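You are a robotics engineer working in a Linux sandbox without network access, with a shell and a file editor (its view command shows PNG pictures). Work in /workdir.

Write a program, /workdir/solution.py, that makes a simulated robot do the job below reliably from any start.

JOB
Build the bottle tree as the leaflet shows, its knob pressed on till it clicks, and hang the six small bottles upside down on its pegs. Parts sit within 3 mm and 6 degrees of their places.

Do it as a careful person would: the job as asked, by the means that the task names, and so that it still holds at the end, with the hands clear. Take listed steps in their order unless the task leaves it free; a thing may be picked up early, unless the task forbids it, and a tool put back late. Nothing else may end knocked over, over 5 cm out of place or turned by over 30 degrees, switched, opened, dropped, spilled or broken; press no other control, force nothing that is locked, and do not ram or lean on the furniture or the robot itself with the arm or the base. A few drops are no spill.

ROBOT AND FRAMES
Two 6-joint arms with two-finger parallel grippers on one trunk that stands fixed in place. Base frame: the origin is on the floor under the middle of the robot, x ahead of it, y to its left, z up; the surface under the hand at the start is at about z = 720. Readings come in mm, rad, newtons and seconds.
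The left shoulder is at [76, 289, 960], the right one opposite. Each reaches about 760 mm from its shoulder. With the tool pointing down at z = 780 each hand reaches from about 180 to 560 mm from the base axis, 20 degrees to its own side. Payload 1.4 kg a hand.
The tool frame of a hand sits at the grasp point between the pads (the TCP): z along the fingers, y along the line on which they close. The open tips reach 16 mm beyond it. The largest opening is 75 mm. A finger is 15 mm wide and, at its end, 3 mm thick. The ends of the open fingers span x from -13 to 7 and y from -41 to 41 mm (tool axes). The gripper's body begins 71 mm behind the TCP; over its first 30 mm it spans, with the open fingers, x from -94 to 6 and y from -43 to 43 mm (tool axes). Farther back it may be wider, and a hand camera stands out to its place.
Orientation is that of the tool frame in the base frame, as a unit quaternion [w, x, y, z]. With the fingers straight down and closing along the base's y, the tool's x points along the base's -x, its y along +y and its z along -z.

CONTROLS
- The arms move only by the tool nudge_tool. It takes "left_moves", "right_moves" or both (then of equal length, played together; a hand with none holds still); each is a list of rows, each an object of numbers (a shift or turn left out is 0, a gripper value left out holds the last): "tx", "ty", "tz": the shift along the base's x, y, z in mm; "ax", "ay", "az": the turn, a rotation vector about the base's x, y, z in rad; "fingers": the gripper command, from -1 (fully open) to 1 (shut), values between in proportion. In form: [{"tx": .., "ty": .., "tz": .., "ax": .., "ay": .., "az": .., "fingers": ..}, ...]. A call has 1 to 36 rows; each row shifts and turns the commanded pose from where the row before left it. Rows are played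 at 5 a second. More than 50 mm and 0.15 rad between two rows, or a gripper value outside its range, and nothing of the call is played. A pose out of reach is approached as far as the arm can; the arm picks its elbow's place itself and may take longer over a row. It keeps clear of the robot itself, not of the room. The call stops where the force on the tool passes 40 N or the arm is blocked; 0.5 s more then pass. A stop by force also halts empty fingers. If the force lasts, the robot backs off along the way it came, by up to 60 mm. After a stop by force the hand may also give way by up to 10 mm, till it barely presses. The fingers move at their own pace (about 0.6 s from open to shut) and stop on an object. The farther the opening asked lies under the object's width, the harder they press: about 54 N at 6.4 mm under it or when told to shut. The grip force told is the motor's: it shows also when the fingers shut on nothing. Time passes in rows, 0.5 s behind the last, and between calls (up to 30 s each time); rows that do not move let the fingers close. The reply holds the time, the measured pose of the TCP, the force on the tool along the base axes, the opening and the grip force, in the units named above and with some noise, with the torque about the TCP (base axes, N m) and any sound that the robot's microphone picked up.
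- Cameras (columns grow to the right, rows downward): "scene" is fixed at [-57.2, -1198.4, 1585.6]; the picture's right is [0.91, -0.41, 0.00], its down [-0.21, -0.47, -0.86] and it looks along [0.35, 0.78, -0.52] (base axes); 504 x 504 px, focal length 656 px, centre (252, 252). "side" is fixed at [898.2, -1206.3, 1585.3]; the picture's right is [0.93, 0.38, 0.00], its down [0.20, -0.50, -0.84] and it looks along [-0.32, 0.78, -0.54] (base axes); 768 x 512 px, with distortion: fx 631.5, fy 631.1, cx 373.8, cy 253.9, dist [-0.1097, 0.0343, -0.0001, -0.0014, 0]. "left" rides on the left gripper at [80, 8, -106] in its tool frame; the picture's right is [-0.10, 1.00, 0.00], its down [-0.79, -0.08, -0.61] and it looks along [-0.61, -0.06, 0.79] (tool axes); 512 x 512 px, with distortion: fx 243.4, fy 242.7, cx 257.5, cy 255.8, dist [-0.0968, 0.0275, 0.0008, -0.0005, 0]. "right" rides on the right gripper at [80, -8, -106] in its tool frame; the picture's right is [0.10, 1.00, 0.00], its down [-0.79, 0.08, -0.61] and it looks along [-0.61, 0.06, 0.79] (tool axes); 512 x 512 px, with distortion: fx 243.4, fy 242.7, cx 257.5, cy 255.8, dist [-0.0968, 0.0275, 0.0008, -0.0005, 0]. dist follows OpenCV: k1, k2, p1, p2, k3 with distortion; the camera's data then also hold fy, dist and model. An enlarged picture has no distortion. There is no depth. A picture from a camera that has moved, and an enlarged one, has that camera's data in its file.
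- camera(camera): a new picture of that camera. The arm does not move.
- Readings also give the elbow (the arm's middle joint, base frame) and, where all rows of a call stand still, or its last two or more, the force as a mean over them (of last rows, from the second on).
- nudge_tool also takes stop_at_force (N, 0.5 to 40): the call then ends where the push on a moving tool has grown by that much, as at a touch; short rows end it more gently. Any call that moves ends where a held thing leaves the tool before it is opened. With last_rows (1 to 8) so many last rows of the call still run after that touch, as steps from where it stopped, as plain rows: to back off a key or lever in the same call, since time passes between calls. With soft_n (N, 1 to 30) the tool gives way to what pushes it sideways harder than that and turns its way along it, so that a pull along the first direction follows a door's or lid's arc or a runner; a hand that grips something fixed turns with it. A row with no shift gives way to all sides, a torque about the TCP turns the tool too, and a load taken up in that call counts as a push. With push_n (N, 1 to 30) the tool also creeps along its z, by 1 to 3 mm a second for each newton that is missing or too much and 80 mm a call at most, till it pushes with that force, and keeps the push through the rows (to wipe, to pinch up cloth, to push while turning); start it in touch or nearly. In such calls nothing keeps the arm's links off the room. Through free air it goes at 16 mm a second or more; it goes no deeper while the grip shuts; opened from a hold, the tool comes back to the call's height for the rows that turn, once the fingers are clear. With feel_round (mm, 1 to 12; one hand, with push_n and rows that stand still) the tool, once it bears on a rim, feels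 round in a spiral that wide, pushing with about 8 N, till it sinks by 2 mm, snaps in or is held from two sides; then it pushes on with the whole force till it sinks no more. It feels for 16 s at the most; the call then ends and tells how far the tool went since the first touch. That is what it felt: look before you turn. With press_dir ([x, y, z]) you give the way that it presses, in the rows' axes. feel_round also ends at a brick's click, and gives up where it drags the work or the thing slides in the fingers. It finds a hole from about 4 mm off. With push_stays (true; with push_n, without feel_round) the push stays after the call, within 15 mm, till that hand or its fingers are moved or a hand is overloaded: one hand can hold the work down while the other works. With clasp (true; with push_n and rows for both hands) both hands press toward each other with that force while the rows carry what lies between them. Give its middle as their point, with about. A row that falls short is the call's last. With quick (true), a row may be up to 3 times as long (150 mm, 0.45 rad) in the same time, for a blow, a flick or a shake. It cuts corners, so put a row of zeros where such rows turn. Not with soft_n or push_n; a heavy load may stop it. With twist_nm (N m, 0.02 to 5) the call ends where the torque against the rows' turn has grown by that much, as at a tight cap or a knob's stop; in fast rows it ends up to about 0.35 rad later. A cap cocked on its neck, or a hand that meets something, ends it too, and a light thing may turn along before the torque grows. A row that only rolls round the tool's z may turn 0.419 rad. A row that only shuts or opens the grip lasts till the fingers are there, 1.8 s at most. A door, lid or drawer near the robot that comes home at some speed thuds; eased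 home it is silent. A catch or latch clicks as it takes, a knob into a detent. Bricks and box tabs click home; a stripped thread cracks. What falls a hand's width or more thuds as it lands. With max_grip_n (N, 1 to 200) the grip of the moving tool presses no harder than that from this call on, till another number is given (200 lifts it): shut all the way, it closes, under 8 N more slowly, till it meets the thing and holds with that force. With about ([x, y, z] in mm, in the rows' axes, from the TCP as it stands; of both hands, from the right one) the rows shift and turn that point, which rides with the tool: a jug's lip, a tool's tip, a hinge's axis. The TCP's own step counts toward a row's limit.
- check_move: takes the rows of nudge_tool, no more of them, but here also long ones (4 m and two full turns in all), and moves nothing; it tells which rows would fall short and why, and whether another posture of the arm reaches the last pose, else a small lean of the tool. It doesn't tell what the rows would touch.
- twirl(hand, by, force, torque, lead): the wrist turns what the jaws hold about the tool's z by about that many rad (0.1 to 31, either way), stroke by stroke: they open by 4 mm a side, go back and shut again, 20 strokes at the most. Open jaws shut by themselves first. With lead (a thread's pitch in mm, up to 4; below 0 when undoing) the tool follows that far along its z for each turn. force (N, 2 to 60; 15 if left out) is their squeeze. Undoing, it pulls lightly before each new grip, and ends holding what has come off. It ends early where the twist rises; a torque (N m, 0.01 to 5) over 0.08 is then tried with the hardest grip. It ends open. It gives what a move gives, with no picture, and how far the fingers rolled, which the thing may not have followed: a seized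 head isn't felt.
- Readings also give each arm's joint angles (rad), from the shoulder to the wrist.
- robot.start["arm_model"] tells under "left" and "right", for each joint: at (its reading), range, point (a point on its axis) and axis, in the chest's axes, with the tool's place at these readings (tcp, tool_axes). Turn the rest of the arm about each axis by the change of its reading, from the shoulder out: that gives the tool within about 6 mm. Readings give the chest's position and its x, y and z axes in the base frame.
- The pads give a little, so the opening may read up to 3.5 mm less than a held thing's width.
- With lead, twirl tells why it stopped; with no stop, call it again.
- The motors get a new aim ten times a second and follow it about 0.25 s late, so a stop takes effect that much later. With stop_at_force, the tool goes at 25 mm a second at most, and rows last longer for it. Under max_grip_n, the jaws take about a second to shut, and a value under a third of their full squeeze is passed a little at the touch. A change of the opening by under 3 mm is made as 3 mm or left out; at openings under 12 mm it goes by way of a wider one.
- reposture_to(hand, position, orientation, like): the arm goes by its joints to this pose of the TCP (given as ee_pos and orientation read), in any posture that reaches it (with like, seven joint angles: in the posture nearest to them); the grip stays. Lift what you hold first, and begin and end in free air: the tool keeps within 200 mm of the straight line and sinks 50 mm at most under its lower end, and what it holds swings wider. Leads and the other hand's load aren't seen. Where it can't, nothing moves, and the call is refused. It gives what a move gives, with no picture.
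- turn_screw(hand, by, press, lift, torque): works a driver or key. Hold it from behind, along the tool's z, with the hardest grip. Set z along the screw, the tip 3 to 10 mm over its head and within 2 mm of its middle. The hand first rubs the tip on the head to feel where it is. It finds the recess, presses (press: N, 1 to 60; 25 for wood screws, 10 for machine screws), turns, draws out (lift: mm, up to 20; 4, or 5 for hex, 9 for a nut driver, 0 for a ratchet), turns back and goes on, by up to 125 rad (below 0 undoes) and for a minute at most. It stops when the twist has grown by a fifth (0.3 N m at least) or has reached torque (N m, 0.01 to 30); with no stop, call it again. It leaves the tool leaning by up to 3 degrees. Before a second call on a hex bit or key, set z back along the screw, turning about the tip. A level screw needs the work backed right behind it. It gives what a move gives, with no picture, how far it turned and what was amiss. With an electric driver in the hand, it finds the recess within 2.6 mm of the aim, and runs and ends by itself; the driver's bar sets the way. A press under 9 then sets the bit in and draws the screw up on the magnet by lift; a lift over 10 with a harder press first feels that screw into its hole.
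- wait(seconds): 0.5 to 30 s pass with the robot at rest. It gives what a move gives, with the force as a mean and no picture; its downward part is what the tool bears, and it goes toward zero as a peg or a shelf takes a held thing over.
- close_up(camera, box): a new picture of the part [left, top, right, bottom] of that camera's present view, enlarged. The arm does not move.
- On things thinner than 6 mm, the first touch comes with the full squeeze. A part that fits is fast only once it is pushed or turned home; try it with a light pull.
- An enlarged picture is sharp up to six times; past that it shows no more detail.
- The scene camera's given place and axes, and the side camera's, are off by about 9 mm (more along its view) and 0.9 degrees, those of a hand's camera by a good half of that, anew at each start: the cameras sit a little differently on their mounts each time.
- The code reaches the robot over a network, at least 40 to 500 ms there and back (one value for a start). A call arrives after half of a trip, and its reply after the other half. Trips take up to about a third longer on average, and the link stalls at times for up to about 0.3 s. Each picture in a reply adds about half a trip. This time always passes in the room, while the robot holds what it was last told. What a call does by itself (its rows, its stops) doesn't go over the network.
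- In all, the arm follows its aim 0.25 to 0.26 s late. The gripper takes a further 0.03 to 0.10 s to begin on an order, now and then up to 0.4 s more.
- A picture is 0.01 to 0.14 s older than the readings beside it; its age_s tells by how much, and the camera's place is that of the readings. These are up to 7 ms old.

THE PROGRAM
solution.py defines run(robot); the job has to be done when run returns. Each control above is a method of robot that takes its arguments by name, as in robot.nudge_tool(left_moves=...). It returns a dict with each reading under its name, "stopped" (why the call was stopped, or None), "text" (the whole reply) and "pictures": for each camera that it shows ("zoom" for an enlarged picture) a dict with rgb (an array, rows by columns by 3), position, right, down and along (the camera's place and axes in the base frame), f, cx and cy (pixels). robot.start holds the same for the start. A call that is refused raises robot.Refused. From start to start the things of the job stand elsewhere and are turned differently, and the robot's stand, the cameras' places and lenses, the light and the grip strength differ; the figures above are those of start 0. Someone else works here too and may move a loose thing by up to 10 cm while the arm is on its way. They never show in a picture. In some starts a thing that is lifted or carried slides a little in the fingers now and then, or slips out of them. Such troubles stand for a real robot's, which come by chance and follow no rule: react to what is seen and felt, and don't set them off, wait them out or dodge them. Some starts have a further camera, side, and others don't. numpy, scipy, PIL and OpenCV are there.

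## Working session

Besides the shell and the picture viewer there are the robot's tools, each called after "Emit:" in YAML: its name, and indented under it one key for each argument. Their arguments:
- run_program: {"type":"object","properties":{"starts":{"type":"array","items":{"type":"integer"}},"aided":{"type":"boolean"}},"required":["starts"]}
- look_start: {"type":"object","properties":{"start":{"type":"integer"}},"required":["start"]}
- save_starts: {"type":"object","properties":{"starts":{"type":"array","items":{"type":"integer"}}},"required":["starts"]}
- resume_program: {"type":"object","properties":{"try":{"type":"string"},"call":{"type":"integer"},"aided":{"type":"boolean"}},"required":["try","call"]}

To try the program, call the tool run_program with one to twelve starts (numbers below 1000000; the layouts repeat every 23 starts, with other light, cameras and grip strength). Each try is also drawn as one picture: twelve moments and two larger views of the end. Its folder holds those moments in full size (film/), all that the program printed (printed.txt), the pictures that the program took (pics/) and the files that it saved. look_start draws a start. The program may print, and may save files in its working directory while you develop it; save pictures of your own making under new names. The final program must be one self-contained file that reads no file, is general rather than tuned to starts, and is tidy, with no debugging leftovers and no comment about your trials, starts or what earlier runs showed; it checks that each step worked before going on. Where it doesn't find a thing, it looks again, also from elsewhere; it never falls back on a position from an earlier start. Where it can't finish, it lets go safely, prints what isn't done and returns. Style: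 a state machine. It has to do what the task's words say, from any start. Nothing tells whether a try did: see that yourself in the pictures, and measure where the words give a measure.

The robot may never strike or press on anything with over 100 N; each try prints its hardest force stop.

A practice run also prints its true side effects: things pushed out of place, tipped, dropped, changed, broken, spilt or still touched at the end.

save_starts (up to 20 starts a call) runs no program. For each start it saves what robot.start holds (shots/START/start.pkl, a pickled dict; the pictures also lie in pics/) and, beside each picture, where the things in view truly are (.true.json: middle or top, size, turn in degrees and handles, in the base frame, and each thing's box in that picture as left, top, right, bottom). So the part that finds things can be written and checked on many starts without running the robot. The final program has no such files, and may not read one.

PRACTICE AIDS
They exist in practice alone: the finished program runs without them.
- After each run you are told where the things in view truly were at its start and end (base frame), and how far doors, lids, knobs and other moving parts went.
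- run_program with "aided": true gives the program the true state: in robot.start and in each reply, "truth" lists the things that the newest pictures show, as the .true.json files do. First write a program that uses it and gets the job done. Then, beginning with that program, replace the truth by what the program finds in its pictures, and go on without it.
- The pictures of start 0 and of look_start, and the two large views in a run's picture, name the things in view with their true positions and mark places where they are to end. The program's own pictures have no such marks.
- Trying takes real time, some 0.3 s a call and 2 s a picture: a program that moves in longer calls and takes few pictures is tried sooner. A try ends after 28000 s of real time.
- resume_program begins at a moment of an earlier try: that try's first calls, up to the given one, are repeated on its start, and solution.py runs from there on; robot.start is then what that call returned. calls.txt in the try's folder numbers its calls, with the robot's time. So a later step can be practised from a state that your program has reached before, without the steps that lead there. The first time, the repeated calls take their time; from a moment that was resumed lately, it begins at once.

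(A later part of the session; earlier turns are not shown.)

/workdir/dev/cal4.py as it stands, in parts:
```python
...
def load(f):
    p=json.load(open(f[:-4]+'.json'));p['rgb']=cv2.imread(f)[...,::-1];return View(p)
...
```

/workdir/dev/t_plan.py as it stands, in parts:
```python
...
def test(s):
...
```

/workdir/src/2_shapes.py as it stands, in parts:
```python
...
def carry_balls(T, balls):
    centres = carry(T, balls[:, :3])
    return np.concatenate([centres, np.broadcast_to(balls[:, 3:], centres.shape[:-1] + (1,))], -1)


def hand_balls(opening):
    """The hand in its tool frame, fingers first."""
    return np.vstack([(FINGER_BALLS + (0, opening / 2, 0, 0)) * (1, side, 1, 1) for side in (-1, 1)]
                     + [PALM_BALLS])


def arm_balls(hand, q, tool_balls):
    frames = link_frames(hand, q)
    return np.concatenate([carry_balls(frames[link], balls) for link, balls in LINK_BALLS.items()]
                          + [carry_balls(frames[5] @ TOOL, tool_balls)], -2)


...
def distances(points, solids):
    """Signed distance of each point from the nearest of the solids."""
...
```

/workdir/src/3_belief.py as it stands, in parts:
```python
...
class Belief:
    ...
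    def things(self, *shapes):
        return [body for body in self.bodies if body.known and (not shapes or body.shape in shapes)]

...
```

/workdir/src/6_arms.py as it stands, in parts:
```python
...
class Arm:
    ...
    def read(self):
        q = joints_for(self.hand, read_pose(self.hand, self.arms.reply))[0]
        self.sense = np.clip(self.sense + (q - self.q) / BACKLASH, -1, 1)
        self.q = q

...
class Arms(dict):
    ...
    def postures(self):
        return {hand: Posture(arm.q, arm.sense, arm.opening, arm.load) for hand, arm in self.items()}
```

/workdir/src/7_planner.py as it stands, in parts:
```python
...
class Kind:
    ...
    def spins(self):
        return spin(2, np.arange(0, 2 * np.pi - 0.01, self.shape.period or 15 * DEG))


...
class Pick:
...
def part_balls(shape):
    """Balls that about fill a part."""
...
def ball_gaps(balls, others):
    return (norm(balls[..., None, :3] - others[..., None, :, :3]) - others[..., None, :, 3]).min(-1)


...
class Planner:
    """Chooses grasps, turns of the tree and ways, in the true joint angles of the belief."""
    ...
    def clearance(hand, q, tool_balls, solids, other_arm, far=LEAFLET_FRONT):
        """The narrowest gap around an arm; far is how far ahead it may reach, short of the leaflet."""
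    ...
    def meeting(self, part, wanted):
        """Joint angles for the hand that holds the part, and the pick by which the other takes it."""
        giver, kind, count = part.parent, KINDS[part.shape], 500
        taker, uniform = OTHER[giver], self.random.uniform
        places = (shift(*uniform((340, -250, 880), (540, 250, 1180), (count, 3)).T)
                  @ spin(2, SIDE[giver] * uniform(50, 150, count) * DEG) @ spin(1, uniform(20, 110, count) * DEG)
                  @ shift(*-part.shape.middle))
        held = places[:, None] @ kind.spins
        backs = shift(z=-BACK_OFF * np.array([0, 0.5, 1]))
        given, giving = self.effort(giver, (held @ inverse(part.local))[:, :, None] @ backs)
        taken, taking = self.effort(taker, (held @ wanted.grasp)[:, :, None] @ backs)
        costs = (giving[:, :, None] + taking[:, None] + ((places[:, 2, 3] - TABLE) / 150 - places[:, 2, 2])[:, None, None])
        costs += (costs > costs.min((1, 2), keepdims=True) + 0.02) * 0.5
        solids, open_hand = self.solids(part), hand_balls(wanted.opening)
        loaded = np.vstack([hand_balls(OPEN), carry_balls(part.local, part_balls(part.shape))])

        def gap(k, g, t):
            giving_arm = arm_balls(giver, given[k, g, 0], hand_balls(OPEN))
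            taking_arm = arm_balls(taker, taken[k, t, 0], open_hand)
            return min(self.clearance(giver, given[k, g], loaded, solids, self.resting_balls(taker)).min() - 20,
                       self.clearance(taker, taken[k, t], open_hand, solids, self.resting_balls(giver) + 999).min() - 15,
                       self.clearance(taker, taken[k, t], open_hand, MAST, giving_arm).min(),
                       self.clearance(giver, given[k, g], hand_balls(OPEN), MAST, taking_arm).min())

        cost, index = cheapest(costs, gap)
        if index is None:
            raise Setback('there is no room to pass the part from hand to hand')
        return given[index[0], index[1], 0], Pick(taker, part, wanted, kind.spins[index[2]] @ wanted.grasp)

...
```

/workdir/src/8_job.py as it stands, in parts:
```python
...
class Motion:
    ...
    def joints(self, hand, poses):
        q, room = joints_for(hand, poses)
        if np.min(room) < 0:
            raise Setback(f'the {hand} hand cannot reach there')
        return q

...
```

```bash
cd /workdir && cat src/8_job.py dev/t_plan.py dev/load.py dev/show.py dev/t_survey.py tools/build.py tools/summ.py tools/mont.py
```

```text
# ------------------------------------------------------------------------------------------ job

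LOOKOUTS = [(270, 190, 1060, -30, 78, 0), (330, 250, 1030, -45, 45, -30), (350, 350, 1050, 10, 68, 0)]
MORE_LOOKOUTS = [(430, 200, 1100, -10, 70, 0), (420, 450, 1050, 25, 60, 0), (300, 420, 1030, 45, 80, 0)]
ENTRY_GAP = 5.0


class Motion:
    """Moves the arms to true poses, as far as the belief knows them."""

    def __init__(self, arms, belief, planner):
        self.arms, self.belief, self.planner = arms, belief, planner

    def tool(self, hand):
        self.belief.visit(self.arms.postures())
        return self.belief.pose(hand)

    def as_read(self, hand, path):
        arm, belief = self.arms[hand], self.belief
        sense, result = arm.sense, []
        for before, q in zip([belief.joints[hand], *path], path):
            sense = np.clip(sense + (q - before) / BACKLASH, -1, 1)
            result.append(q - belief.error_terms(hand, Posture(q, sense, 0, arm.load)) @ belief.errors[hand])
        return np.array(result)

    def joints(self, hand, poses):
        q, room = joints_for(hand, poses)
        if np.min(room) < 0:
            raise Setback(f'the {hand} hand cannot reach there')
        return q

    def travel(self, hand, goal, opening=None):
        arm = self.arms[hand]
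        if not arm.aim_known:
            arm.jump_to(arm.q)
        self.tool(hand)
        corners = self.planner.way(hand, goal, max(arm.opening, opening or 0))
        arm.follow(self.as_read(hand, paced(hand, corners, BRISK)), opening)

    def park(self, hand):
        rest = self.planner.rest(hand)
        if np.abs(self.arms[hand].q - rest).max() > 0.15:
            self.travel(hand, rest, OPEN)

    def sweep(self, hand, poses, speed, **options):
        self.tool(hand)
        corners = np.vstack([self.belief.joints[hand], self.joints(hand, poses)])
        self.arms[hand].follow(self.as_read(hand, paced(hand, corners, speed)), **options)

    def slide(self, hand, goal, speed, **options):
        """Moves the tool to a pose in a straight line."""
        start = self.tool(hand)
        step = step_of_pose(inverse(start) @ goal)
        self.sweep(hand, start @ pose_of_step(np.outer(np.linspace(0.2, 1, 5), step)), speed, **options)

    def trim(self, hand, goal, frame, weights, enough):
        """Nudges a frame that rides on the tool onto a goal, with the joints that step most surely."""
        arm = self.arms[hand]
        for attempt in range(5):
            now = self.tool(hand) @ frame
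            error = weights * step_of_pose(inverse(now) @ goal)
            if norm(error) < enough * (1 + 0.15 * attempt) or attempt == 4:
                return norm(error)
            effects = weights[:, None] * (adjoint(inverse(now)) @ joint_steps(hand, self.belief.joints[hand]))
            used = effects * JOINT_SETS[:, None]
            moves = (np.linalg.pinv(used, 1e-3) @ error) * JOINT_SETS
            misses = norm(error - moves @ effects.T) ** 2 + JOINT_SETS @ (STEP_SCATTER * norm(effects.T)) ** 2
            move = moves[(misses + 100 * norm(moves) ** 2).argmin()]
            if not move.any():
                return norm(error)
            arm.follow(self.as_read(hand, [self.belief.joints[hand] + move]))

    def press(self, hand, direction, point, force):
        """Bears on the work for a moment."""
        arm = self.arms[hand]
        push = arm.push_aims(arm.q, force * direction, point)
        arm.play(arm.aim + np.outer([0.25, 0.5, 0.7, 0.85, 1, 1, 1, 0.6, 0.2, 0], push))


class Job:
    """The state machine. Each state is a method that returns the next one."""

    def __init__(self, robot):
        self.arms = Arms(robot)
        self.eyes = Eyes(robot, self.arms.postures)
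        self.belief = self.eyes.belief
        self.foot, self.holder, self.tier, self.knob = [self.new_body(shape) for shape in (FOOT, HOLDER, TIER, KNOB)]
        self.pegs, self.bottles = [[self.new_body(shape) for _ in range(6)] for shape in (PEG, BOTTLE)]
        self.planner = Planner(self.belief, self.foot)
        self.motion = Motion(self.arms, self.belief, self.planner)
        sockets = [[Seat(KINDS[PEG], owner, socket @ shift(z=-SOCKET_DEPTH)) for socket in frames]
                   for owner, frames in ((self.foot, FOOT_SOCKETS), (self.tier, TIER_SOCKETS))]
        self.steps = [[Seat(KINDS[TIER], self.foot, shift(z=COLUMN_TOP) @ spin(2, 60 * DEG))],
                      [Seat(KINDS[KNOB], self.tier, shift(z=TIER_TOP))], *sockets,
                      *[[Seat(KINDS[BOTTLE], seat.owner, seat.frame @ shift(z=SOCKET_DEPTH)) for seat in level]
                        for level in sockets]]
        self.pick = self.fitting = self.hold = None

    def new_body(self, shape):
        return self.belief.add(shape, HERE, np.eye(6))

    def run(self, state):
        while state:
            state = state()

    # What the states share.

    def tree(self):
        return [body for body in self.belief.things() if self.belief.rides_on(body, self.foot)]

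    def look(self, camera, *targets):
        """A whole picture, in which the targets may have moved."""
        things = self.belief.things()
        loose = [body for body in things if body.parent is None]
        return self.eyes.observe(self.eyes.picture(camera), things, [*targets, *loose])

    def look_closely(self, camera, points, margin, bodies, restless=()):
        return self.eyes.observe(self.eyes.close_up(camera, points, margin), bodies, restless)

    def lineage(self, body):
        return self.lineage(body.parent) + [body] if isinstance(body, Body) else []

    def take(self, pick):
        """Goes to a part and closes the fingers on it."""
        hand, part, motion, belief = pick.hand, pick.part, self.motion, self.belief
        motion.travel(hand, motion.joints(hand, belief.pose(part) @ pick.grasp @ shift(z=-BACK_OFF)), pick.hold.opening)
        fit = self.look(hand, part).get(part)
        if not fit or fit.quality < POOR_FIT:
            raise Setback(f'the {part.shape.name} is not where it was')
        motion.slide(hand, belief.pose(part) @ pick.grasp, CAREFUL)
        ends = carry(belief.pose(part), [(0, 0, 0), 2 * part.shape.middle * UP])
        self.look_closely(hand, ends, part.shape.solids[0, 6] + 10, self.lineage(part), [part])
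        motion.trim(hand, belief.pose(part) @ pick.grasp, HERE, np.array([0.5, 1, 0.5, 30, 15, 30]), 1.5)
        motion.tool(hand)
        before = belief.relation(hand, part)[0]
        self.arms[hand].set_fingers(0)
        motion.tool(hand)
        if abs(self.arms[hand].opening - pick.hold.width + 1.5) > 4:
            raise Setback(f'the fingers missed the {part.shape.name}')
        return before

    def seize(self, hand, part):
        """The part now moves with the hand, which has centred it between its pads."""
        belief = self.belief
        belief.attach(part, hand)
        self.arms[hand].load = KINDS[part.shape].mass
        to_tool = adjoint(inverse(part.local))
        belief.loosen(part, to_tool @ spread(0.7, 2, 0.7, 0.04, 0.015, 0.04) @ to_tool.T)
        axis = part.local[:3, 2]
        level = unit(axis * (1, 0, 1))
        T = pose_of_step(np.r_[0, 0, 0, np.cross(axis, level)]) @ part.local
        T[1, 3] = 0
        rows = np.array([[0, 1 / 0.4, 0, 0, 0, 0], [0, 0, 0, *np.cross(level, (0, 1, 0)) / 0.01]]) @ adjoint(T)
        belief.fuse(hand, part, T, rows.T @ rows)

    def let_go(self, hand, opening):
        arm = self.arms[hand]
        arm.load = 0.0
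        arm.relax()
        arm.set_fingers(opening)
        self.motion.slide(hand, self.motion.tool(hand) @ shift(z=-BACK_OFF), CAREFUL)

    # The states.

    def survey(self):
        eyes, views = self.eyes, []
        for count, lookout in enumerate(LOOKOUTS):
            for hand, arm in self.arms.items():
                q = stance(hand, *lookout)
                if arm.aim_known:
                    arm.follow(paced(hand, [arm.q, q], BRISK))
                else:
                    arm.jump_to(q)
            for hand in SIDE:
                views.append(eyes.picture(hand))
                if count == 0:
                    eyes.match_fingers(views[-1])
        views = [eyes.picture(name) for name in eyes.fixed] + views
        for body in (self.foot, self.holder, self.tier, *self.bottles, self.knob):
            if not eyes.find(body, views):
                raise Setback(f'the {body.shape.name} is not to be seen')
            if body is self.holder:
                for peg, hole in zip(self.pegs, HOLES):
                    self.belief.put(peg, body, hole, spread(0.3, 0.3, 0.3, 0.005, 0.005, 0.001))
        return self.choose

    def choose(self):
        seats = next(([seat for seat in step if not seat.part] for step in self.steps
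                      if not all(seat.part for seat in step)), None)
        if seats is None:
            return self.finish
        parts = [body for body in self.belief.things(seats[0].kind.shape) if body not in self.tree()]
        turns = np.arange(-180, 181, 15) * DEG if self.knob in self.tree() else np.zeros(1)
        self.motion.tool('left')
        plan = self.planner.choose(parts, seats, turns)
        if plan is None:
            raise Setback(f'there is no way to bring a {parts[0].shape.name} to its place')
        self.pick, self.fitting, self.hold = plan
        return self.turn if self.fitting.turn else self.fetch

    def turn(self):
        belief = self.belief
        plan = self.planner.turning(self.knob, self.fitting.turn)
        if plan is None:
            raise Setback('there is no way to turn the tree')
        pick, angle = plan
        hand = pick.hand
        self.motion.park(OTHER[hand])
        self.take(pick)
        before = self.motion.tool(hand)
        self.motion.sweep(hand, self.planner.turned(angle * np.linspace(0.1, 1, 10)) @ before, (18.0, 0.1), free=False)
        self.arms[hand].relax()
        motion = self.motion.tool(hand) @ inverse(before)
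        middle = carry(motion, belief.pose(self.knob)[:3, 3])
        self.foot.local = shift(*middle[:2], TABLE) @ spin(2, yaw_of(self.foot.local) + yaw_of(motion))
        belief.loosen(self.foot, table_doubt(FOOT, self.foot.local, 3, 0.06))
        self.let_go(hand, pick.hold.opening)
        self.look(hand)
        return self.choose

    def fetch(self):
        pick = self.pick
        hand, part = pick.hand, pick.part
        self.motion.park(OTHER[hand])
        self.take(pick)
        self.seize(hand, part)
        self.motion.slide(hand, shift(z=LIFT) @ self.motion.tool(hand), CAREFUL)
        return self.fit if hand == self.fitting.hand else self.hand_over

    def hand_over(self):
        part = self.pick.part
        giver = part.parent
        q, pick = self.planner.meeting(part, self.hold)
        self.motion.travel(giver, q)
        self.take(pick)
        self.seize(pick.hand, part)
        self.let_go(giver, self.pick.hold.opening)
        self.motion.park(giver)
        return self.fit

    def fit(self):
        part, motion, belief = self.pick.part, self.motion, self.belief
        hand, kind = part.parent, KINDS[part.shape]
        self.fitting = self.planner.fitting(hand, [self.fitting.seat], inverse(part.local), self.hold.width,
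                                            np.zeros(1), part)[1]
        if self.fitting is None:
            raise Setback(f'the {part.shape.name} cannot be brought to its place as it is held')
        seat = self.fitting.seat

        def tip_at(out):
            return belief.pose(seat.owner) @ self.fitting.frame @ shift(z=out)

        def tool_at(out):
            return tip_at(out) @ inverse(part.local @ kind.tip)

        def gap():
            return (inverse(tip_at(0)) @ motion.tool(hand) @ part.local @ kind.tip)[2, 3]

        def look_at_entry(camera):
            points = carry(tip_at(kind.depth), np.outer((-30, 45), UP))
            self.look_closely(camera, points, 25, self.tree() + [part], [part])

        motion.travel(hand, motion.joints(hand, tool_at(kind.depth + STAND_OFF)))
        self.look(hand, part)
        look_at_entry(OTHER[hand])
        motion.slide(hand, tool_at(kind.depth + ENTRY_GAP), SLOW)
        look_at_entry(hand)
        weights = np.array([1, 1, 0.25, 35, 35, 25 if part.shape.period else 5])
        motion.trim(hand, tip_at(kind.depth + ENTRY_GAP), part.local @ kind.tip, weights, 0.9)
        look_at_entry(hand)
        motion.slide(hand, tool_at(kind.depth - 8), SLOW, free=False)
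        gap()
        motion.slide(hand, tool_at(-2), SLOW if kind.depth < 40 else CAREFUL, free=False)
        gap()
        motion.press(hand, -tip_at(0)[:3, 2], tip_at(0)[:3, 3], kind.press)
        gap()
        belief.put(part, seat.owner, self.fitting.frame @ inverse(kind.tip), spread(0.5, 0.5, 2, 0.01, 0.01, 0.01))
        belief.loosen(self.foot, table_doubt(FOOT, self.foot.local, 1.5, 0.02))
        seat.part = part
        self.let_go(hand, self.hold.width + 14)
        self.look(hand, part)
        return self.choose

    def finish(self):
        for hand in SIDE:
            self.motion.park(hand)


def run(robot):
    job = Job(robot)
    job.run(job.survey)
from load import *
from summ import things
def layout(s):
    T=things(s);g=lambda n:[t for t in T if t['name']==n];P=lambda t,y=0:shift(*t['centre'][:2],720)@spin(2,(t['yaw']+y)*DEG)
    t=g('upper tier')[0]
    return dict(foot=P(g('bottle tree foot')[0],30),holder=P(g('peg holder')[0]),bottles=[P(t) for t in g('small sauce bottle')],tier=P(t,-30),knob=P(g('top knob')[0]))
class Rb:
    start=pickle.load(open('/workdir/shots/0/start.pkl','rb'))
def test(s):
    J=Job(Rb);B=J.belief;P=J.planner;L=layout(s);Z=np.eye(6)*1e-6;t0=time.time()
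    for n in('foot','holder','tier','knob'): B.put(getattr(J,n),None,L[n],Z)
    for b,T in zip(J.bottles,L['bottles']): B.put(b,None,T,Z)
    for b,T in zip(J.pegs,HOLES): B.put(b,J.holder,T,Z)
    J.motion.tool=lambda h:None
    def go(h,q,op=OPEN,plan=True):
        if plan:
            try: n=len(paced(h,P.way(h,q,op),BRISK))
            except Setback: print('[noway]',h,B.pose(h)[:3,3],tool_pose(h,q)[:3,3],[b.shape.name for b in B.things() if b.parent==h]);n=0
            rows.append(n)
        B.visit({**B.postures,h:Posture(q,np.zeros(6),op)})
    at=lambda h,T,op,plan=False:go(h,joints_for(h,T)[0],op,plan)
    rows=[]
    for h in SIDE: go(h,P.rest(h),plan=False)
    def park(h):
        if abs(B.joints[h]-P.rest(h)).max()>.1: go(h,P.rest(h))
    out=f"{s} foot {L['foot'][:2,3]} "
    for _ in range(60):
        try: st=J.choose()
        except Setback as e: out+=str(e);break
        if st==J.finish: break
        if st==J.turn:
            r=P.turning(J.knob,J.fitting.turn)
            if r is None: out+='NOTURN';break
            pk,a=r;h=pk.hand;park(OTHER[h]);at(h,B.pose(J.knob)@pk.grasp@shift(z=-70),64,True)
            J.foot.local=P.turned(a)@J.foot.local;at(h,B.pose(J.knob)@pk.grasp@shift(z=-70),64);out+=f'({h[0]}{a/DEG:.0f})';continue
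        pk,f=J.pick,J.fitting;h=pk.hand;part=pk.part;k=f.seat.kind;park(OTHER[h]);G=B.pose(part)@pk.grasp
        at(h,G@shift(z=-70),pk.hold.opening,True);at(h,G,pk.hold.width);B.attach(part,h);at(h,shift(z=LIFT)@G,pk.hold.width)
        if f.hand!=h:
            try: q,p2=P.meeting(part,J.hold)
            except Setback: out+='NOMEET';break
            go(h,q,pk.hold.width);G=B.pose(part)@p2.grasp;at(p2.hand,G@shift(z=-70),OPEN,True);at(p2.hand,G,53);B.attach(part,p2.hand);at(h,B.pose(h)@shift(z=-70),50);park(h);out+=f'{h[0]}{B.pose(part)[2,3]:.0f}>';h=p2.hand
        c,f=P.fitting(h,[f.seat],inverse(part.local),J.hold.width,np.zeros(1),part)
        if f is None: out+='NOFIT';break
        T=lambda d:B.pose(f.seat.owner)@f.frame@shift(z=d)@inverse(part.local@k.tip)
        at(h,T(k.depth+30),J.hold.width,True);at(h,T(0),J.hold.width);B.attach(part,f.seat.owner);f.seat.part=part;at(h,B.pose(h)@shift(z=-70),J.hold.width+14)
        out+=f"{h[0].upper()}{np.degrees(np.arctan2(J.hold.grasp[2,0],J.hold.grasp[2,2])):.0f}:{c:.1f} "
    print(out,f'| rows {sum(rows)} max {max(rows or [0])} {time.time()-t0:.0f}s',flush=True)
if __name__=='__main__':
    for s in map(int,sys.argv[1:]): test(s)
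# exec all src files in the importing script's namespace, keeping file names for tracebacks
import glob,sys,pickle,time,json
sys.path[:0]=['/workdir/tools']
from mont import mont
for _f in sorted(glob.glob('/workdir/src/[0-9]_*.py')): exec(compile(open(_f).read(),_f,'exec'))
np.set_printoptions(precision=2,suppress=True,linewidth=170)
from load import *
def overlay(eyes,view,k=1.5,bodies=None,crop=None):
    B=eyes.belief;B.visit(view.postures);cam=eyes.cameras[view.camera]
    im=cv2.resize(np.ascontiguousarray(view.rgb[...,::-1]),None,fx=k,fy=k,interpolation=cv2.INTER_CUBIC)
    for b in bodies or B.things():
        o=Outline(view,b.shape,B.relation(cam,b)[0],eyes.blockers(view,b))
        for p,pl in zip(o.pixels,o.plain): cv2.circle(im,tuple(int(v) for v in((p+.5)*k-.5)*16),13,(0,255,255) if pl else (255,255,0),-1,cv2.LINE_AA,4)
    return im
from show import *
from summ import things
NAMES={'bottle tree foot':FOOT,'upper tier':TIER,'top knob':KNOB,'peg holder':HOLDER,'small sauce bottle':BOTTLE,'draining peg':PEG}
def posts(r): return {h:Posture(joints_for(h,read_pose(h,r))[0],np.zeros(6),r[h+'_gripper_width']) for h in SIDE}
class R: pass
def survey(s,use=range(6),show=False):
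    L=pickle.load(open(f'/workdir/runs/009_start{s}/log.pkl','rb'));r=R();r.start=L[0][1];cur=[r.start]
    E=Eyes(r,lambda:posts(cur[0]));B=E.belief;views=[];t0=time.process_time()
    for i,(cam,pic,rd,tr) in enumerate(L[1:]):
        if i in use: cur[0]=rd;views.append(E.view_of(cam,pic))
    for v in views[:2]: E.match_fingers(v)
    new=lambda sh:B.add(sh,HERE,np.eye(6))
    views.sort(key=lambda v:v.camera in SIDE)
    for sh in[FOOT,HOLDER,TIER]+[BOTTLE]*6+[KNOB]:
        b=new(sh);ok=E.find(b,views)
        if not ok: print('  missing',sh.name)
        if ok and sh is HOLDER:
            for h in HOLES: B.put(new(PEG),b,h,spread(.3,.3,.3,.005,.005,.001))
    t1=time.process_time();Q={}
    for v in views:
        for b,f in E.observe(v,B.things()).items(): Q.setdefault(b,[]).append(f.quality)
    T=things(s%23);out=[]
    for b in B.things():
        P=B.pose(b);c=carry(P,b.shape.middle*[0,0,1]);t=min([t for t in T if NAMES.get(t['name']) is b.shape],key=lambda t:norm(c-t['centre']))
        e=(c-t['centre'])[:2]
        if b.shape is TIER: e=e+0
        if b.shape is not PEG: out.append(f"{b.shape.name[:3]} {e[0]:.0f},{e[1]:.0f}"+(f" y{np.degrees(wrap(yaw_of(P)-t['yaw']*DEG-{FOOT:30,TIER:-30,HOLDER:0}[b.shape]*DEG,b.shape.period)):.0f}" if b.shape.period else '')+f" q{np.mean(Q.get(b,[0])):.2f}")
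    print(s,f'{t1-t0:.0f}+{time.process_time()-t1:.0f}s',' | '.join(out),flush=True)
    if show: mont([overlay(E,v,1.2)[:614,:614] for v in views],'/workdir/tmp/m1.png',3)
    return E,views
if __name__=='__main__':
    for s in map(int,sys.argv[1:]): survey(s,show=True)
import glob,sys
def source(debug=False,upto='9'):
    files=[f for f in sorted(glob.glob('/workdir/src/[0-9]_*.py')) if f.split('/')[-1][0]<=upto]
    s=''.join(open(f).read().rstrip('\n')+'\n\n\n' for f in files)
    if debug: s+=open('/workdir/src/debug.py').read()
    return s.rstrip('\n')+'\n'
if __name__=='__main__':
    s=source('debug' in sys.argv[1:])
    for extra in sys.argv[1:]:
        if extra.endswith('.py'): s+='\n\n'+open(extra).read()
    compile(s,'solution.py','exec');open('/workdir/solution.py','w').write(s);print(s.count('\n'),'lines')
import json,glob,pickle,sys
import numpy as np
def things(s):
    T={}
    for f in sorted(glob.glob(f'/workdir/shots/{s}/pics/*.true.json')):
        for t in json.load(open(f))['things']:
            T[(t['name'],tuple(t['centre']))]=t
    return list(T.values())
if __name__=='__main__':
  for s in range(0,40):
    d=pickle.load(open(f'shots/{s}/start.pkl','rb'))
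    T=things(s)
    print('---',s,list(d['pictures']), d['left_ee_pos'],d['right_ee_pos'], d['chest position'], np.round(d['pictures']['scene']['position']))
    if s>=23 and s>26: continue
    for n in sorted(set(t['name'] for t in T)):
        L=[t for t in T if t['name']==n]
        print('  ',n,len(L),L[0]['size'],L[0]['foot_top_z'],[ (int(t['centre'][0]),int(t['centre'][1])) +((t['yaw'],) if n in('bottle tree foot','upper tier','peg holder') else ()) for t in L] if n!='draining peg' else '')
import sys, cv2, numpy as np
def mont(files, out, cols=3, size=None):
    ims=[cv2.imread(f) if isinstance(f,str) else f for f in files]
    if size: ims=[cv2.resize(i,(int(i.shape[1]*size/i.shape[0]),size),interpolation=cv2.INTER_AREA if i.shape[0]>size else cv2.INTER_CUBIC) for i in ims]
    h=max(i.shape[0] for i in ims); w=max(i.shape[1] for i in ims)
    rows=(len(ims)+cols-1)//cols
    M=np.zeros((rows*h,cols*w,3),np.uint8)
    for k,i in enumerate(ims):
        r,c=divmod(k,cols); M[r*h:r*h+i.shape[0],c*w:c*w+i.shape[1]]=i
    cv2.imwrite(out,M)
if __name__=='__main__':
    mont(sys.argv[4:],sys.argv[1],int(sys.argv[2]),int(sys.argv[3]) or None)
```

View /workdir/start0/pics/000_scene.png

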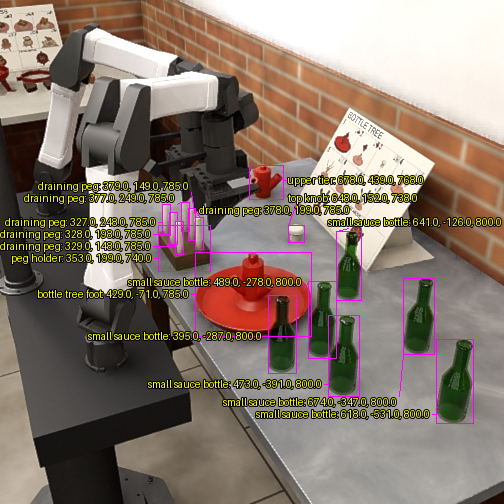

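```bash
cd /workdir/dev && export OMP_NUM_THREADS=1 OPENBLAS_NUM_THREADS=1 && (timeout 500 python t_plan.py 0 1 2 3 4 5 > ../tmp/p1.txt 2>&1 & timeout 500 python t_plan.py 6 7 8 9 10 11 > ../tmp/p2.txt 2>&1; wait); cat ../tmp/p1.txt ../tmp/p2.txt
```

```text
[noway] left [ 300.  330. 1020.] [438.91 312.18 904.35] []
0 foot [429. -71.] L-130:0.1 L-145:0.5 R-135:0.2 L-150:0.2 L-150:0.2 R-135:0.2 R-135:0.6 (r-45)R-135:0.2 r1090>L30:0.7 l1069>R30:0.3 (r45)r910>L45:0.3 r1032>L30:0.1 (r-75)r1058>L30:0.2 (r-120)r1145>L30:0.2  | rows 940 max 41 21s
[noway] right [ 300. -330. 1020.] [383.42  20.69 932.92] []
[noway] right [358.67  78.56 963.55] [ 495.41 -248.54  986.36] ['bottle']
[noway] left [ 300.  330. 1020.] [445.44 245.93 950.43] []
1 foot [547. -56.] L-130:0.9 L-130:0.5 L-150:0.1 R-135:0.6 (r60)L-135:0.3 L-150:0.1 L-120:0.8 (r75)L-135:0.2 l963>R30:0.2 r958>L30:0.2 (r60)r853>L45:0.2 r880>L30:0.0 (r-60)r871>L45:0.1 (r-90)(r-30)r984>L45:0.1  | rows 973 max 40 43s
[noway] left [391.2  -69.26 961.98] [ 414.69   55.92 1089.06] ['bottle']
2 foot [586. -46.] R-130:0.0 L-130:1.4 L-150:0.1 L-135:0.1 (r-105)L-135:0.1 L-150:0.0 (r45)L-135:0.2 (r-105)L-135:0.2 r897>L30:0.1 (r45)r875>L45:0.3 (r-79)(r-30)r849>L45:0.2 r964>L30:0.0 (r45)r854>L60:0.3 (r-90)r913>L60:0.9  | rows 1081 max 37 23s
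3 foot [486. -38.] L-130:0.6 L-145:0.8 R-135:0.3 L-150:0.2 L-150:0.2 R-135:0.1 R-120:0.5 (r60)L-150:0.2 r1090>L30:0.5 (r-45)r1020>L45:0.3 (r105)r1056>L45:0.2 r1061>L30:0.1 (r-45)r936>L45:0.5 (r105)there is no way to bring a bottle to its place | rows 916 max 40 14s
4 foot [453. -14.] L-145:0.0 L-145:0.4 L-150:0.2 L-150:0.2 R-135:1.6 R-135:0.1 R-135:0.1 (r30)L-150:0.4 r1099>L30:0.4 r944>L60:1.0 (r60)r1017>L45:0.2 r1055>L30:0.1 (r-45)r1064>NOFIT | rows 792 max 35 15s
5 foot [427.   4.] L-160:0.5 L-145:0.4 L-135:0.2 L-150:0.5 R-120:0.4 L-150:0.1 L-135:0.1 (r60)L-135:0.2 r1090>L30:0.2 r936>L60:0.7 (r75)r1062>L45:0.3 r1055>L30:0.1 (r-15)r1085>L60:0.3 there is no way to bring a bottle to its place | rows 851 max 36 12s
6 foot [501.  58.] L-145:0.2 L-145:0.4 L-150:0.2 L-150:0.3 (l60)L-135:0.2 L-150:0.1 L-135:0.2 (l60)L-135:0.4 r1059>L30:0.2 r929>L45:0.4 (l75)r960>L45:0.2 r971>L30:0.1 (l-30)r1108>L45:0.2 (l52)(l45)r1052>L45:0.3  | rows 871 max 27 13s
[noway] left [ 300.  330. 1020.] [ 467.51  301.05 1027.49] []
7 foot [470. -71.] L-145:0.2 L-145:1.1 R-135:0.3 L-150:0.2 L-150:0.2 R-135:0.1 R-135:0.2 (r60)L-150:0.2 r1090>L30:0.6 (r45)r972>L45:0.2 (r-105)r1052>L45:0.3 r1064>L30:0.0 (r60)r1120>L45:0.2 (r90)(r30)r1111>NOFIT | rows 957 max 41 20s
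8 foot [ 537. -128.] L-115:0.6 there is no way to bring a knob to its place | rows 30 max 17 1s
[noway] left [ 270.  400. 1050.] [511.41  17.24 986.63] []
[noway] left [ 270.  400. 1050.] [ 385.85 -111.66  911.19] []
[noway] left [ 372.95 -162.82  941.55] [ 456.23  310.02 1132.34] ['bottle']
9 foot [398. 158.] L-160:0.3 L-160:0.7 L-150:0.2 L-150:0.8 L-135:1.2 L-150:0.3 L-150:0.5 (l45)L-135:0.2 r1018>L30:0.3 r994>L45:0.7 (l-45)l875>R45:0.2 l1042>R30:0.1 r1037>L45:0.4 (l75)r925>L45:0.5  | rows 912 max 36 23s
[noway] left [ 300.  330. 1020.] [443.56 315.79 908.59] []
10 foot [ 447. -109.] L-145:0.6 L-130:0.3 R-135:0.2 R-135:0.3 L-120:0.6 L-150:0.1 L-135:0.2 R-120:0.2 r932>L30:0.3 (r30)r911>L45:0.3 (r120)r896>L45:0.3 r1060>L30:0.1 (r-60)r851>L45:0.4 (r-120)r892>L45:0.4  | rows 1057 max 41 31s
11 foot [598. -88.] L-115:0.5 there is no way to bring a knob to its place | rows 23 max 12 0s
```

```bash
cd /workdir/dev && export OMP_NUM_THREADS=1 OPENBLAS_NUM_THREADS=1 && cat > d_way.py <<'E'
import t_plan
from t_plan import *
orig=Planner.way
def way(self,hand,goal,opening):
    try: return orig(self,hand,goal,opening)
    except Setback:
        belief=self.belief
        held=[b for b in belief.things() if b.parent==hand]
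        balls=np.vstack([hand_balls(opening)]+[carry_balls(b.local,part_balls(b.shape)) for b in held])
        solids,other=self.solids(*held),OTHER[hand]
        oa=arm_balls(other,belief.joints[other],hand_balls(belief.postures[other].opening))
        line=np.linspace(belief.joints[hand],goal,8)
        print('gaps',self.clearance(hand,line,balls,solids,oa))
        for q in line[[0,-1]]:
            bs=arm_balls(hand,q,balls);x,z=bs[:,0],bs[:,2];links=len(bs)-len(balls)
            t=[distances(bs[:,:3],solids),z-TABLE,np.maximum(x-PLATFORM_FRONT,z-PLATFORM_TOP),np.maximum(LEAFLET_FRONT-x,z-LEAFLET_TOP)+28,ball_gaps(bs,oa)-6]
            outer=bs[links:][balls[:,0]>30];own=ball_gaps(outer,bs[:links-3])-outer[:,3]+15
            print(q,[(round((a-bs[:,3]).min()),int((a-bs[:,3]).argmin())) for a in t],'own',own.min().round(),'links',links)
        raise
Planner.way=way
for s in map(int,sys.argv[1:]): test(s)
E
(python d_way.py 0 7 > ../tmp/p1.txt & python d_way.py 9 2 > ../tmp/p2.txt; wait); cat ../tmp/p1.txt ../tmp/p2.txt
```

```text
gaps [103.6  109.84 105.57 100.28  59.22  58.3   17.64   1.2 ]
[ 0.24 -0.36  0.42  1.09 -0.32  0.61] [(147, 39), (284, 12), (137, 23), (390, 63), (104, 37)] own 113.0 links 12
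[ 0.37  1.91 -1.33 -3.09 -0.58 -1.42] [(1, 43), (15, 9), (20, 0), (181, 86), (108, 38)] own 65.0 links 12
[noway] left [ 300.  330. 1020.] [438.91 312.18 904.35] []
0 foot [429. -71.] L-130:0.1 L-145:0.5 R-135:0.2 L-150:0.2 L-150:0.2 R-135:0.2 R-135:0.6 (r-45)R-135:0.2 r1090>L30:0.7 l1069>R30:0.3 (r45)r910>L45:0.3 r1032>L30:0.1 (r-75)r1058>L30:0.2 (r-120)r1145>L30:0.2  | rows 940 max 41 21s
gaps [101.34  33.98  92.84  97.82  90.24  82.54  51.01   9.82]
[ 0.24 -0.36  0.42  1.09 -0.32  0.61] [(101, 63), (284, 12), (137, 23), (390, 63), (140, 37)] own 113.0 links 12
[ 0.35  1.6  -1.33 -2.91 -0.69 -1.6 ] [(10, 39), (164, 11), (28, 0), (156, 86), (115, 38)] own 63.0 links 12
[noway] left [ 300.  330. 1020.] [ 467.51  301.05 1027.49] []
7 foot [470. -71.] L-145:0.2 L-145:1.1 R-135:0.3 L-150:0.2 L-150:0.2 R-135:0.1 R-135:0.2 (r60)L-150:0.2 r1090>L30:0.6 (r45)r972>L45:0.2 (r-105)r1052>L45:0.3 r1064>L30:0.0 (r60)r1120>L45:0.2 (r90)(r30)r1111>NOFIT | rows 957 max 41 19s
gaps [118.79 117.81 111.02  74.82  56.4   24.34 -47.32 -50.2 ]
[ 0.69 -0.29  0.25  1.37 -0.57  1.14] [(129, 3), (314, 12), (141, 12), (425, 63), (397, 37)] own 122.0 links 12
[-0.31  1.88 -1.33 -2.1  -0.63 -1.55] [(-40, 3), (41, 8), (24, 0), (163, 63), (121, 38)] own 75.0 links 12
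[noway] left [ 270.  400. 1050.] [511.41  17.24 986.63] []
gaps [118.79 118.13 110.67  64.82  37.52  13.36 -41.6  -43.54]
[ 0.69 -0.29  0.25  1.37 -0.57  1.14] [(129, 3), (314, 12), (141, 12), (425, 63), (526, 2)] own 122.0 links 12
[-0.59  1.94 -1.33 -2.19 -0.93 -1.58] [(-34, 5), (10, 8), (4, 0), (244, 8), (122, 38)] own 56.0 links 12
[noway] left [ 270.  400. 1050.] [ 385.85 -111.66  911.19] []
gaps [-45.68 -46.15 -44.02  21.6   14.2   62.85  71.15  30.  ]
[-0.69  1.88 -1.33 -2.   -0.92 -1.42] [(-36, 5), (40, 8), (-2, 0), (263, 79), (103, 140)] own 57.0 links 12
[ 0.28  0.16 -0.34  1.1  -0.58 -0.3 ] [(30, 129), (261, 139), (157, 0), (262, 37), (514, 3)] own 96.0 links 12
[noway] left [ 372.95 -162.82  941.55] [ 456.23  310.02 1132.34] ['bottle']
9 foot [398. 158.] L-160:0.3 L-160:0.7 L-150:0.2 L-150:0.8 L-135:1.2 L-150:0.3 L-150:0.5 (l45)L-135:0.2 r1018>L30:0.3 r994>L45:0.7 (l-45)l875>R45:0.2 l1042>R30:0.1 r1037>L45:0.4 (l75)r925>L45:0.5  | rows 912 max 36 25s
gaps [ -4.25   0.07  25.47  49.32  68.89  96.79 103.48  30.  ]
[-0.5   1.16 -0.08 -2.68 -1.39 -0.53] [(-4, 86), (116, 8), (81, 0), (229, 86), (127, 141)] own 59.0 links 12
[-0.63 -0.18  0.42  0.15  0.09 -0.04] [(30, 129), (261, 138), (135, 86), (271, 140), (284, 35)] own 107.0 links 12
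[noway] left [391.2  -69.26 961.98] [ 414.69   55.92 1089.06] ['bottle']
2 foot [586. -46.] R-130:0.0 L-130:1.4 L-150:0.1 L-135:0.1 (r-105)L-135:0.1 L-150:0.0 (r45)L-135:0.2 (r-105)L-135:0.2 r897>L30:0.1 (r45)r875>L45:0.3 (r-79)(r-30)r849>L45:0.2 r964>L30:0.0 (r45)r854>L60:0.3 (r-90)r913>L60:0.9  | rows 1081 max 37 25s
```

```bash
cd /workdir && python - <<'E'
import re
p='src/7_planner.py';s=open(p).read()
s=s.replace("Pick(taker, part, wanted, kind.spins[index[2]] @ wanted.grasp)","Pick(taker, part, wanted, kind.spins[index[2] - index[1]] @ wanted.grasp)")
open(p,'w').write(s)
E
cd dev && export OMP_NUM_THREADS=1 OPENBLAS_NUM_THREADS=1 && (timeout 550 python d_way.py 0 1 2 3 4 5 6 7 8 9 10 > ../tmp/p1.txt 2>&1 & timeout 550 python d_way.py 11 12 13 14 15 16 17 18 19 20 21 22 > ../tmp/p2.txt 2>&1; wait); cat ../tmp/p1.txt ../tmp/p2.txt
```

```text
0 foot [429. -71.] L-130:0.1 L-145:0.5 R-135:0.2 L-150:0.2 L-150:0.2 R-135:0.2 R-135:0.6 (r-45)R-135:0.2 r1090>L30:0.7 l1069>R30:0.3 (r45)r1052>L45:0.2 r1061>L30:0.1 (r-75)r1072>L30:0.2 (r-120)r1065>L30:0.2  | rows 904 max 30 15s
1 foot [547. -56.] L-130:0.9 L-130:0.5 L-150:0.1 R-135:0.6 (r60)L-135:0.3 L-150:0.1 L-120:0.8 (r75)L-135:0.2 l963>R30:0.2 r895>L30:0.2 (r60)r938>L45:0.2 r892>L30:0.0 (r-60)r966>L45:0.1 (r-90)(r-30)r966>L45:0.1  | rows 965 max 32 22s
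2 foot [586. -46.] R-130:0.0 L-130:1.4 L-150:0.1 L-135:0.1 (r-105)L-135:0.1 L-150:0.0 (r45)L-135:0.2 (r-105)L-135:0.2 r897>L30:0.1 (r45)r875>L45:0.3 (r-79)(r-30)r849>L45:0.2 r964>L30:0.0 (r45)r831>L60:0.3 (r-90)r919>L60:0.9  | rows 1064 max 37 26s
3 foot [486. -38.] L-130:0.6 L-145:0.8 R-135:0.3 L-150:0.2 L-150:0.2 R-135:0.1 R-120:0.5 (r60)L-150:0.2 r1090>L30:0.5 (r-45)r1020>L45:0.3 (r105)r1046>L45:0.2 r1059>L30:0.1 (r-45)r1107>L45:0.5 (r105)there is no way to bring a bottle to its place | rows 850 max 35 13s
4 foot [453. -14.] L-145:0.0 L-145:0.4 L-150:0.2 L-150:0.2 R-135:1.6 R-135:0.1 R-135:0.1 (r30)L-150:0.4 r1099>L30:0.4 r894>L60:1.0 (r60)r1044>L45:0.2 r1093>L30:0.1 (r-45)r1078>L45:0.5 (r90)r1102>L60:1.5  | rows 901 max 31 16s
5 foot [427.   4.] L-160:0.5 L-145:0.4 L-135:0.2 L-150:0.5 R-120:0.4 L-150:0.1 L-135:0.1 (r60)L-135:0.2 r1090>L30:0.2 r977>L60:0.7 (r75)r971>L45:0.3 r1067>L30:0.1 (r-15)r1096>L60:0.3 there is no way to bring a bottle to its place | rows 811 max 31 14s
6 foot [501.  58.] L-145:0.2 L-145:0.4 L-150:0.2 L-150:0.3 (l60)L-135:0.2 L-150:0.1 L-135:0.2 (l60)L-135:0.4 r1059>L30:0.2 r929>L45:0.4 (l75)r1026>L45:0.2 r1064>L30:0.1 (l-30)r1078>L45:0.2 (l52)(l45)r1156>L45:0.3  | rows 828 max 24 12s
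7 foot [470. -71.] L-145:0.2 L-145:1.1 R-135:0.3 L-150:0.2 L-150:0.2 R-135:0.1 R-135:0.2 (r60)L-150:0.2 r1090>L30:0.6 (r45)r972>L45:0.2 (r-105)r1038>L45:0.3 r1097>L30:0.1 (r60)r1102>L45:0.2 (r90)(r30)r852>L45:0.2  | rows 931 max 34 16s
8 foot [ 537. -128.] L-115:0.6 there is no way to bring a knob to its place | rows 30 max 17 0s
9 foot [398. 158.] L-160:0.3 L-160:0.7 L-150:0.2 L-150:0.8 L-135:1.2 L-150:0.3 L-150:0.5 (l45)L-135:0.2 r1018>L30:0.3 r994>L45:0.4 (l-45)l1001>R45:0.2 l1065>R30:0.1 r1055>L45:0.4 (l75)r1088>L45:0.4  | rows 878 max 30 14s
10 foot [ 447. -109.] L-145:0.6 L-130:0.3 R-135:0.2 R-135:0.3 L-120:0.6 L-150:0.1 L-135:0.2 R-120:0.2 r932>L30:0.3 (r30)r885>L45:0.3 (r120)r919>L45:0.3 r1083>L30:0.1 (r-60)r1077>L45:0.4 (r-120)r1085>L45:0.4  | rows 979 max 33 21s
11 foot [598. -88.] L-115:0.5 there is no way to bring a knob to its place | rows 23 max 12 0s
12 foot [500. -49.] L-130:0.3 L-130:0.3 R-135:0.2 L-150:0.1 L-135:0.2 L-150:0.1 R-135:0.4 (r60)L-135:0.4 r1027>L30:0.2 l1002>R30:0.3 (r75)r934>L45:0.2 r1062>L30:0.1 (r-45)r1069>L45:0.3 (r79)(r30)r1031>L45:0.3  | rows 921 max 27 18s
13 foot [ 485. -162.] L-130:1.0 L-130:1.1 L-150:0.1 R-150:0.6 R-120:0.6 L-150:0.1 R-135:0.1 (r30)L-135:0.2 r1090>L30:0.1 (r60)r895>L45:0.2 (r90)(r30)r864>L45:0.2 r877>L30:0.0 there is no way to bring a bottle to its place | rows 770 max 27 21s
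14 foot [413.   3.] L-160:0.3 L-160:1.1 R-135:0.2 L-135:0.3 R-120:0.8 L-150:0.2 L-135:0.1 R-120:0.2 l1125>R30:0.2 r1097>L30:0.7 r936>L60:0.6 r1073>L45:0.1 r1045>L60:0.4 (r90)r1109>L45:0.4  | rows 922 max 31 15s
15 foot [519.   8.] L-145:0.1 L-130:0.3 L-150:0.4 R-120:0.3 (r30)L-135:0.2 L-150:0.1 L-135:0.4 (r75)L-135:0.2 r1059>L30:0.3 l1027>R30:0.1 (l60)r960>L45:0.2 r1048>L30:0.1 (r-45)r965>L45:0.1 (r-90)r1041>L60:0.8  | rows 919 max 25 16s
16 foot [477. -14.] L-145:0.5 L-145:0.5 L-150:0.2 L-135:0.2 R-120:0.2 L-150:0.1 L-135:0.5 (r60)L-135:0.2 r1090>L30:0.3 r977>L60:0.3 (r75)r1050>L45:0.2 r1088>L30:0.1 (r-45)r1077>L45:0.3 (r105)r1150>L45:0.3  | rows 922 max 30 13s
17 foot [388. -39.] L-145:0.1 L-145:0.4 L-150:0.2 R-135:0.3 L-150:0.8 R-135:0.2 R-135:0.2 L-135:0.5 r1065>L30:0.2 (r75)r1006>L45:0.4 (l120)r996>L45:0.4 r1082>L30:0.1 (r-75)r1161>L30:0.2 (r-120)r1156>L30:0.2  | rows 924 max 24 15s
gaps [ 28.5   16.69 -32.31 -27.42 -37.22 -16.14  20.17  57.48]
[-0.2   0.91 -0.44  0.06  0.1  -0.06] [(167, 86), (55, 87), (109, 0), (28, 87), (551, 2)] own 107.0 links 12
[ 0.95  0.56  0.38 -0.76 -0.36  1.34] [(57, 37), (183, 94), (88, 8), (323, 88), (94, 86)] own 119.0 links 12
[noway] right [ 708. -420.  907.] [419.91 171.59 969.91] ['bottle']
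18 foot [564. -50.] L-130:0.2 L-130:0.6 L-150:0.1 R-135:0.1 (r45)L-135:0.2 L-150:0.0 R-120:0.3 (r60)L-135:0.3 r897>L30:0.1 (r-45)r875>L45:0.1 (r90)r926>L60:1.1 r1044>L30:0.1 (r-30)r1076>L45:0.3 (r60)(r60)r927>L45:0.2  | rows 970 max 35 34s
19 foot [461. -38.] L-145:0.2 L-145:0.5 L-150:0.2 R-135:0.1 L-150:0.2 L-150:0.1 L-120:0.2 (r60)L-135:0.2 r1090>L30:0.3 l1069>R30:0.3 (r60)r1050>L45:0.3 r1088>L30:0.1 (r-45)r1077>L45:0.3 (r90)(r30)r1017>L45:0.2  | rows 883 max 26 16s
20 foot [ 539. -102.] R-130:0.2 R-145:0.5 L-150:0.1 R-135:0.1 L-120:0.4 L-150:0.1 R-135:0.4 (r-60)R-135:0.2 r1026>L30:0.1 l1006>R30:0.3 (r90)r892>L45:0.2 r998>L30:0.0 (r-60)r988>L45:0.2 (r-90)(r-30)r902>L45:0.2  | rows 942 max 33 34s
21 foot [523. -14.] L-145:0.6 L-130:0.3 L-150:0.1 L-150:0.4 R-120:0.3 L-150:0.1 L-120:0.4 (r60)L-135:0.2 r1090>L30:0.2 l1068>R30:0.2 (r60)r1019>L45:0.3 r1026>L30:0.1 (r-45)r1039>L45:0.1 (r-90)r948>L60:1.6  | rows 894 max 29 16s
22 foot [468.  64.] L-160:0.6 L-145:0.4 L-150:0.2 L-150:0.3 (r60)L-150:0.3 L-150:0.1 L-150:0.6 (l75)L-150:0.3 l1069>R30:0.2 r1065>L30:0.5 (r60)r1026>L45:0.3 r1064>L30:0.1 (r-30)r1078>L45:0.3 (r68)(r30)r1045>L45:0.3  | rows 876 max 24 14s
```

```bash
cd /workdir && df -h . | tail -1 && ls runs runs/009_start46 runs/009_start46/pics | head -70 && cat runs/009_start46/calls.txt | head -12 && python - <<'E'
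import pickle
L=pickle.load(open('/workdir/runs/009_start46/log.pkl','rb'))
print(L[1][2].keys()); print(L[1][2]['text'][:1500]); print(L[1][3][:2])
print(L[0][1].keys())
E
```

```text
/dev/vda        252G  2.0G   80G   3% /
runs:
003_start0
004_start11
005_start11
006_start4
007_start0
008_start16
009_start46
009_start47
009_start48
009_start49
009_start50
009_start51
009_start52
009_start53
009_start54
009_start55
009_start56
009_start57
010_start47
010_start48
010_start54
011_start47
011_start54

runs/009_start46:
calls.txt
film
film.png
log.pkl
pics
printed.txt
solution.py

runs/009_start46/pics:
000_left.json
000_left.png
000_right.json
000_right.png
000_scene.json
000_scene.png
000_side.json
000_side.png
002_left.json
002_left.png
003_right.json
003_right.png
006_left.json
006_left.png
007_right.json
007_right.png
008_scene.json
008_scene.png
009_side.json
009_side.png
1 3.7 s nudge_tool
2 4.1 s camera
3 4.6 s camera
4 8.6 s nudge_tool
5 8.9 s camera
6 9.4 s camera
7 9.9 s camera
8 10.3 s camera
dict_keys(['stopped', 'text', 't', 'left_ee_pos', 'left_orientation', 'left_wrist_force', 'left_wrist_torque', 'left_gripper_width', 'left_grip_force', 'left_joint angles', 'left_elbow', 'right_ee_pos', 'right_orientation', 'right_wrist_force', 'right_wrist_torque', 'right_gripper_width', 'right_grip_force', 'right_joint angles', 'right_elbow', "left joints allow a turn about the tool's z of", "right joints allow a turn about the tool's z of", 'chest position', 'chest axes', 'truth', 'pictures'])
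t: 3.7
left_ee_pos: [257.1, 190.6, 1064.5]
left_orientation: [0.093, 0.249, 0.964, -0.029]
left_wrist_force: [0.9, 0.1, -3.0]
left_wrist_torque: [-0.11, -0.02, -0.06]
left_gripper_width: 74.9
left_grip_force: 0.0
left_joint angles: [0.501, -0.133, 0.0, 1.592, 1.487, 1.562, -0.003]
left_elbow: [47.0, 306.9, 1222.2]
right_ee_pos: [258.9, -192.8, 1063.9]
right_orientation: [0.095, -0.251, 0.963, 0.03]
right_wrist_force: [0.5, -1.7, -3.8]
right_wrist_torque: [0.09, -0.05, 0.11]
right_gripper_width: 74.9
right_grip_force: 0.1
right_joint angles: [0.487, -0.134, 0.0, 1.595, 1.482, 1.555, -0.023]
right_elbow: [46.9, -307.1, 1221.8]
left joints allow a turn about the tool's z of: [2.269, -2.094]
right joints allow a turn about the tool's z of: [2.269, -2.094]
chest position: [-0.0, 0.0, 959.9]
chest axes: [[1.0, 0.0, 0.0], [0.0, 1.0, 0.0], [0.0, 0.0, 1.0]]
[{'name': 'bottle tree foot', 'centre': [429.0, -71.0, 785.0], 'size': [260.0, 260.0, 130.0], 'yaw': -94.0, 'tilt': 0, 'foot_top_z': [720.0, 850.0]}, {'name': 'upper tier', 'centre': [678.0, 439.0, 768.0], 'size': [106.0, 96.0, 97.0], 'yaw': 0.0, 'tilt': 0, 'foot_top_z': [720.0, 817.0]}]
dict_keys(['stopped', 'text', 't', 'left_ee_pos', 'left_orientation', 'left_wrist_force', 'left_wrist_torque', 'left_gripper_width', 'left_grip_force', 'left_joint angles', 'left_elbow', 'right_ee_pos', 'right_orientation', 'right_wrist_force', 'right_wrist_torque', 'right_gripper_width', 'right_grip_force', 'right_joint angles', 'right_elbow', 'chest position', 'chest axes', 'truth', 'pictures', 'arm_model'])
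```

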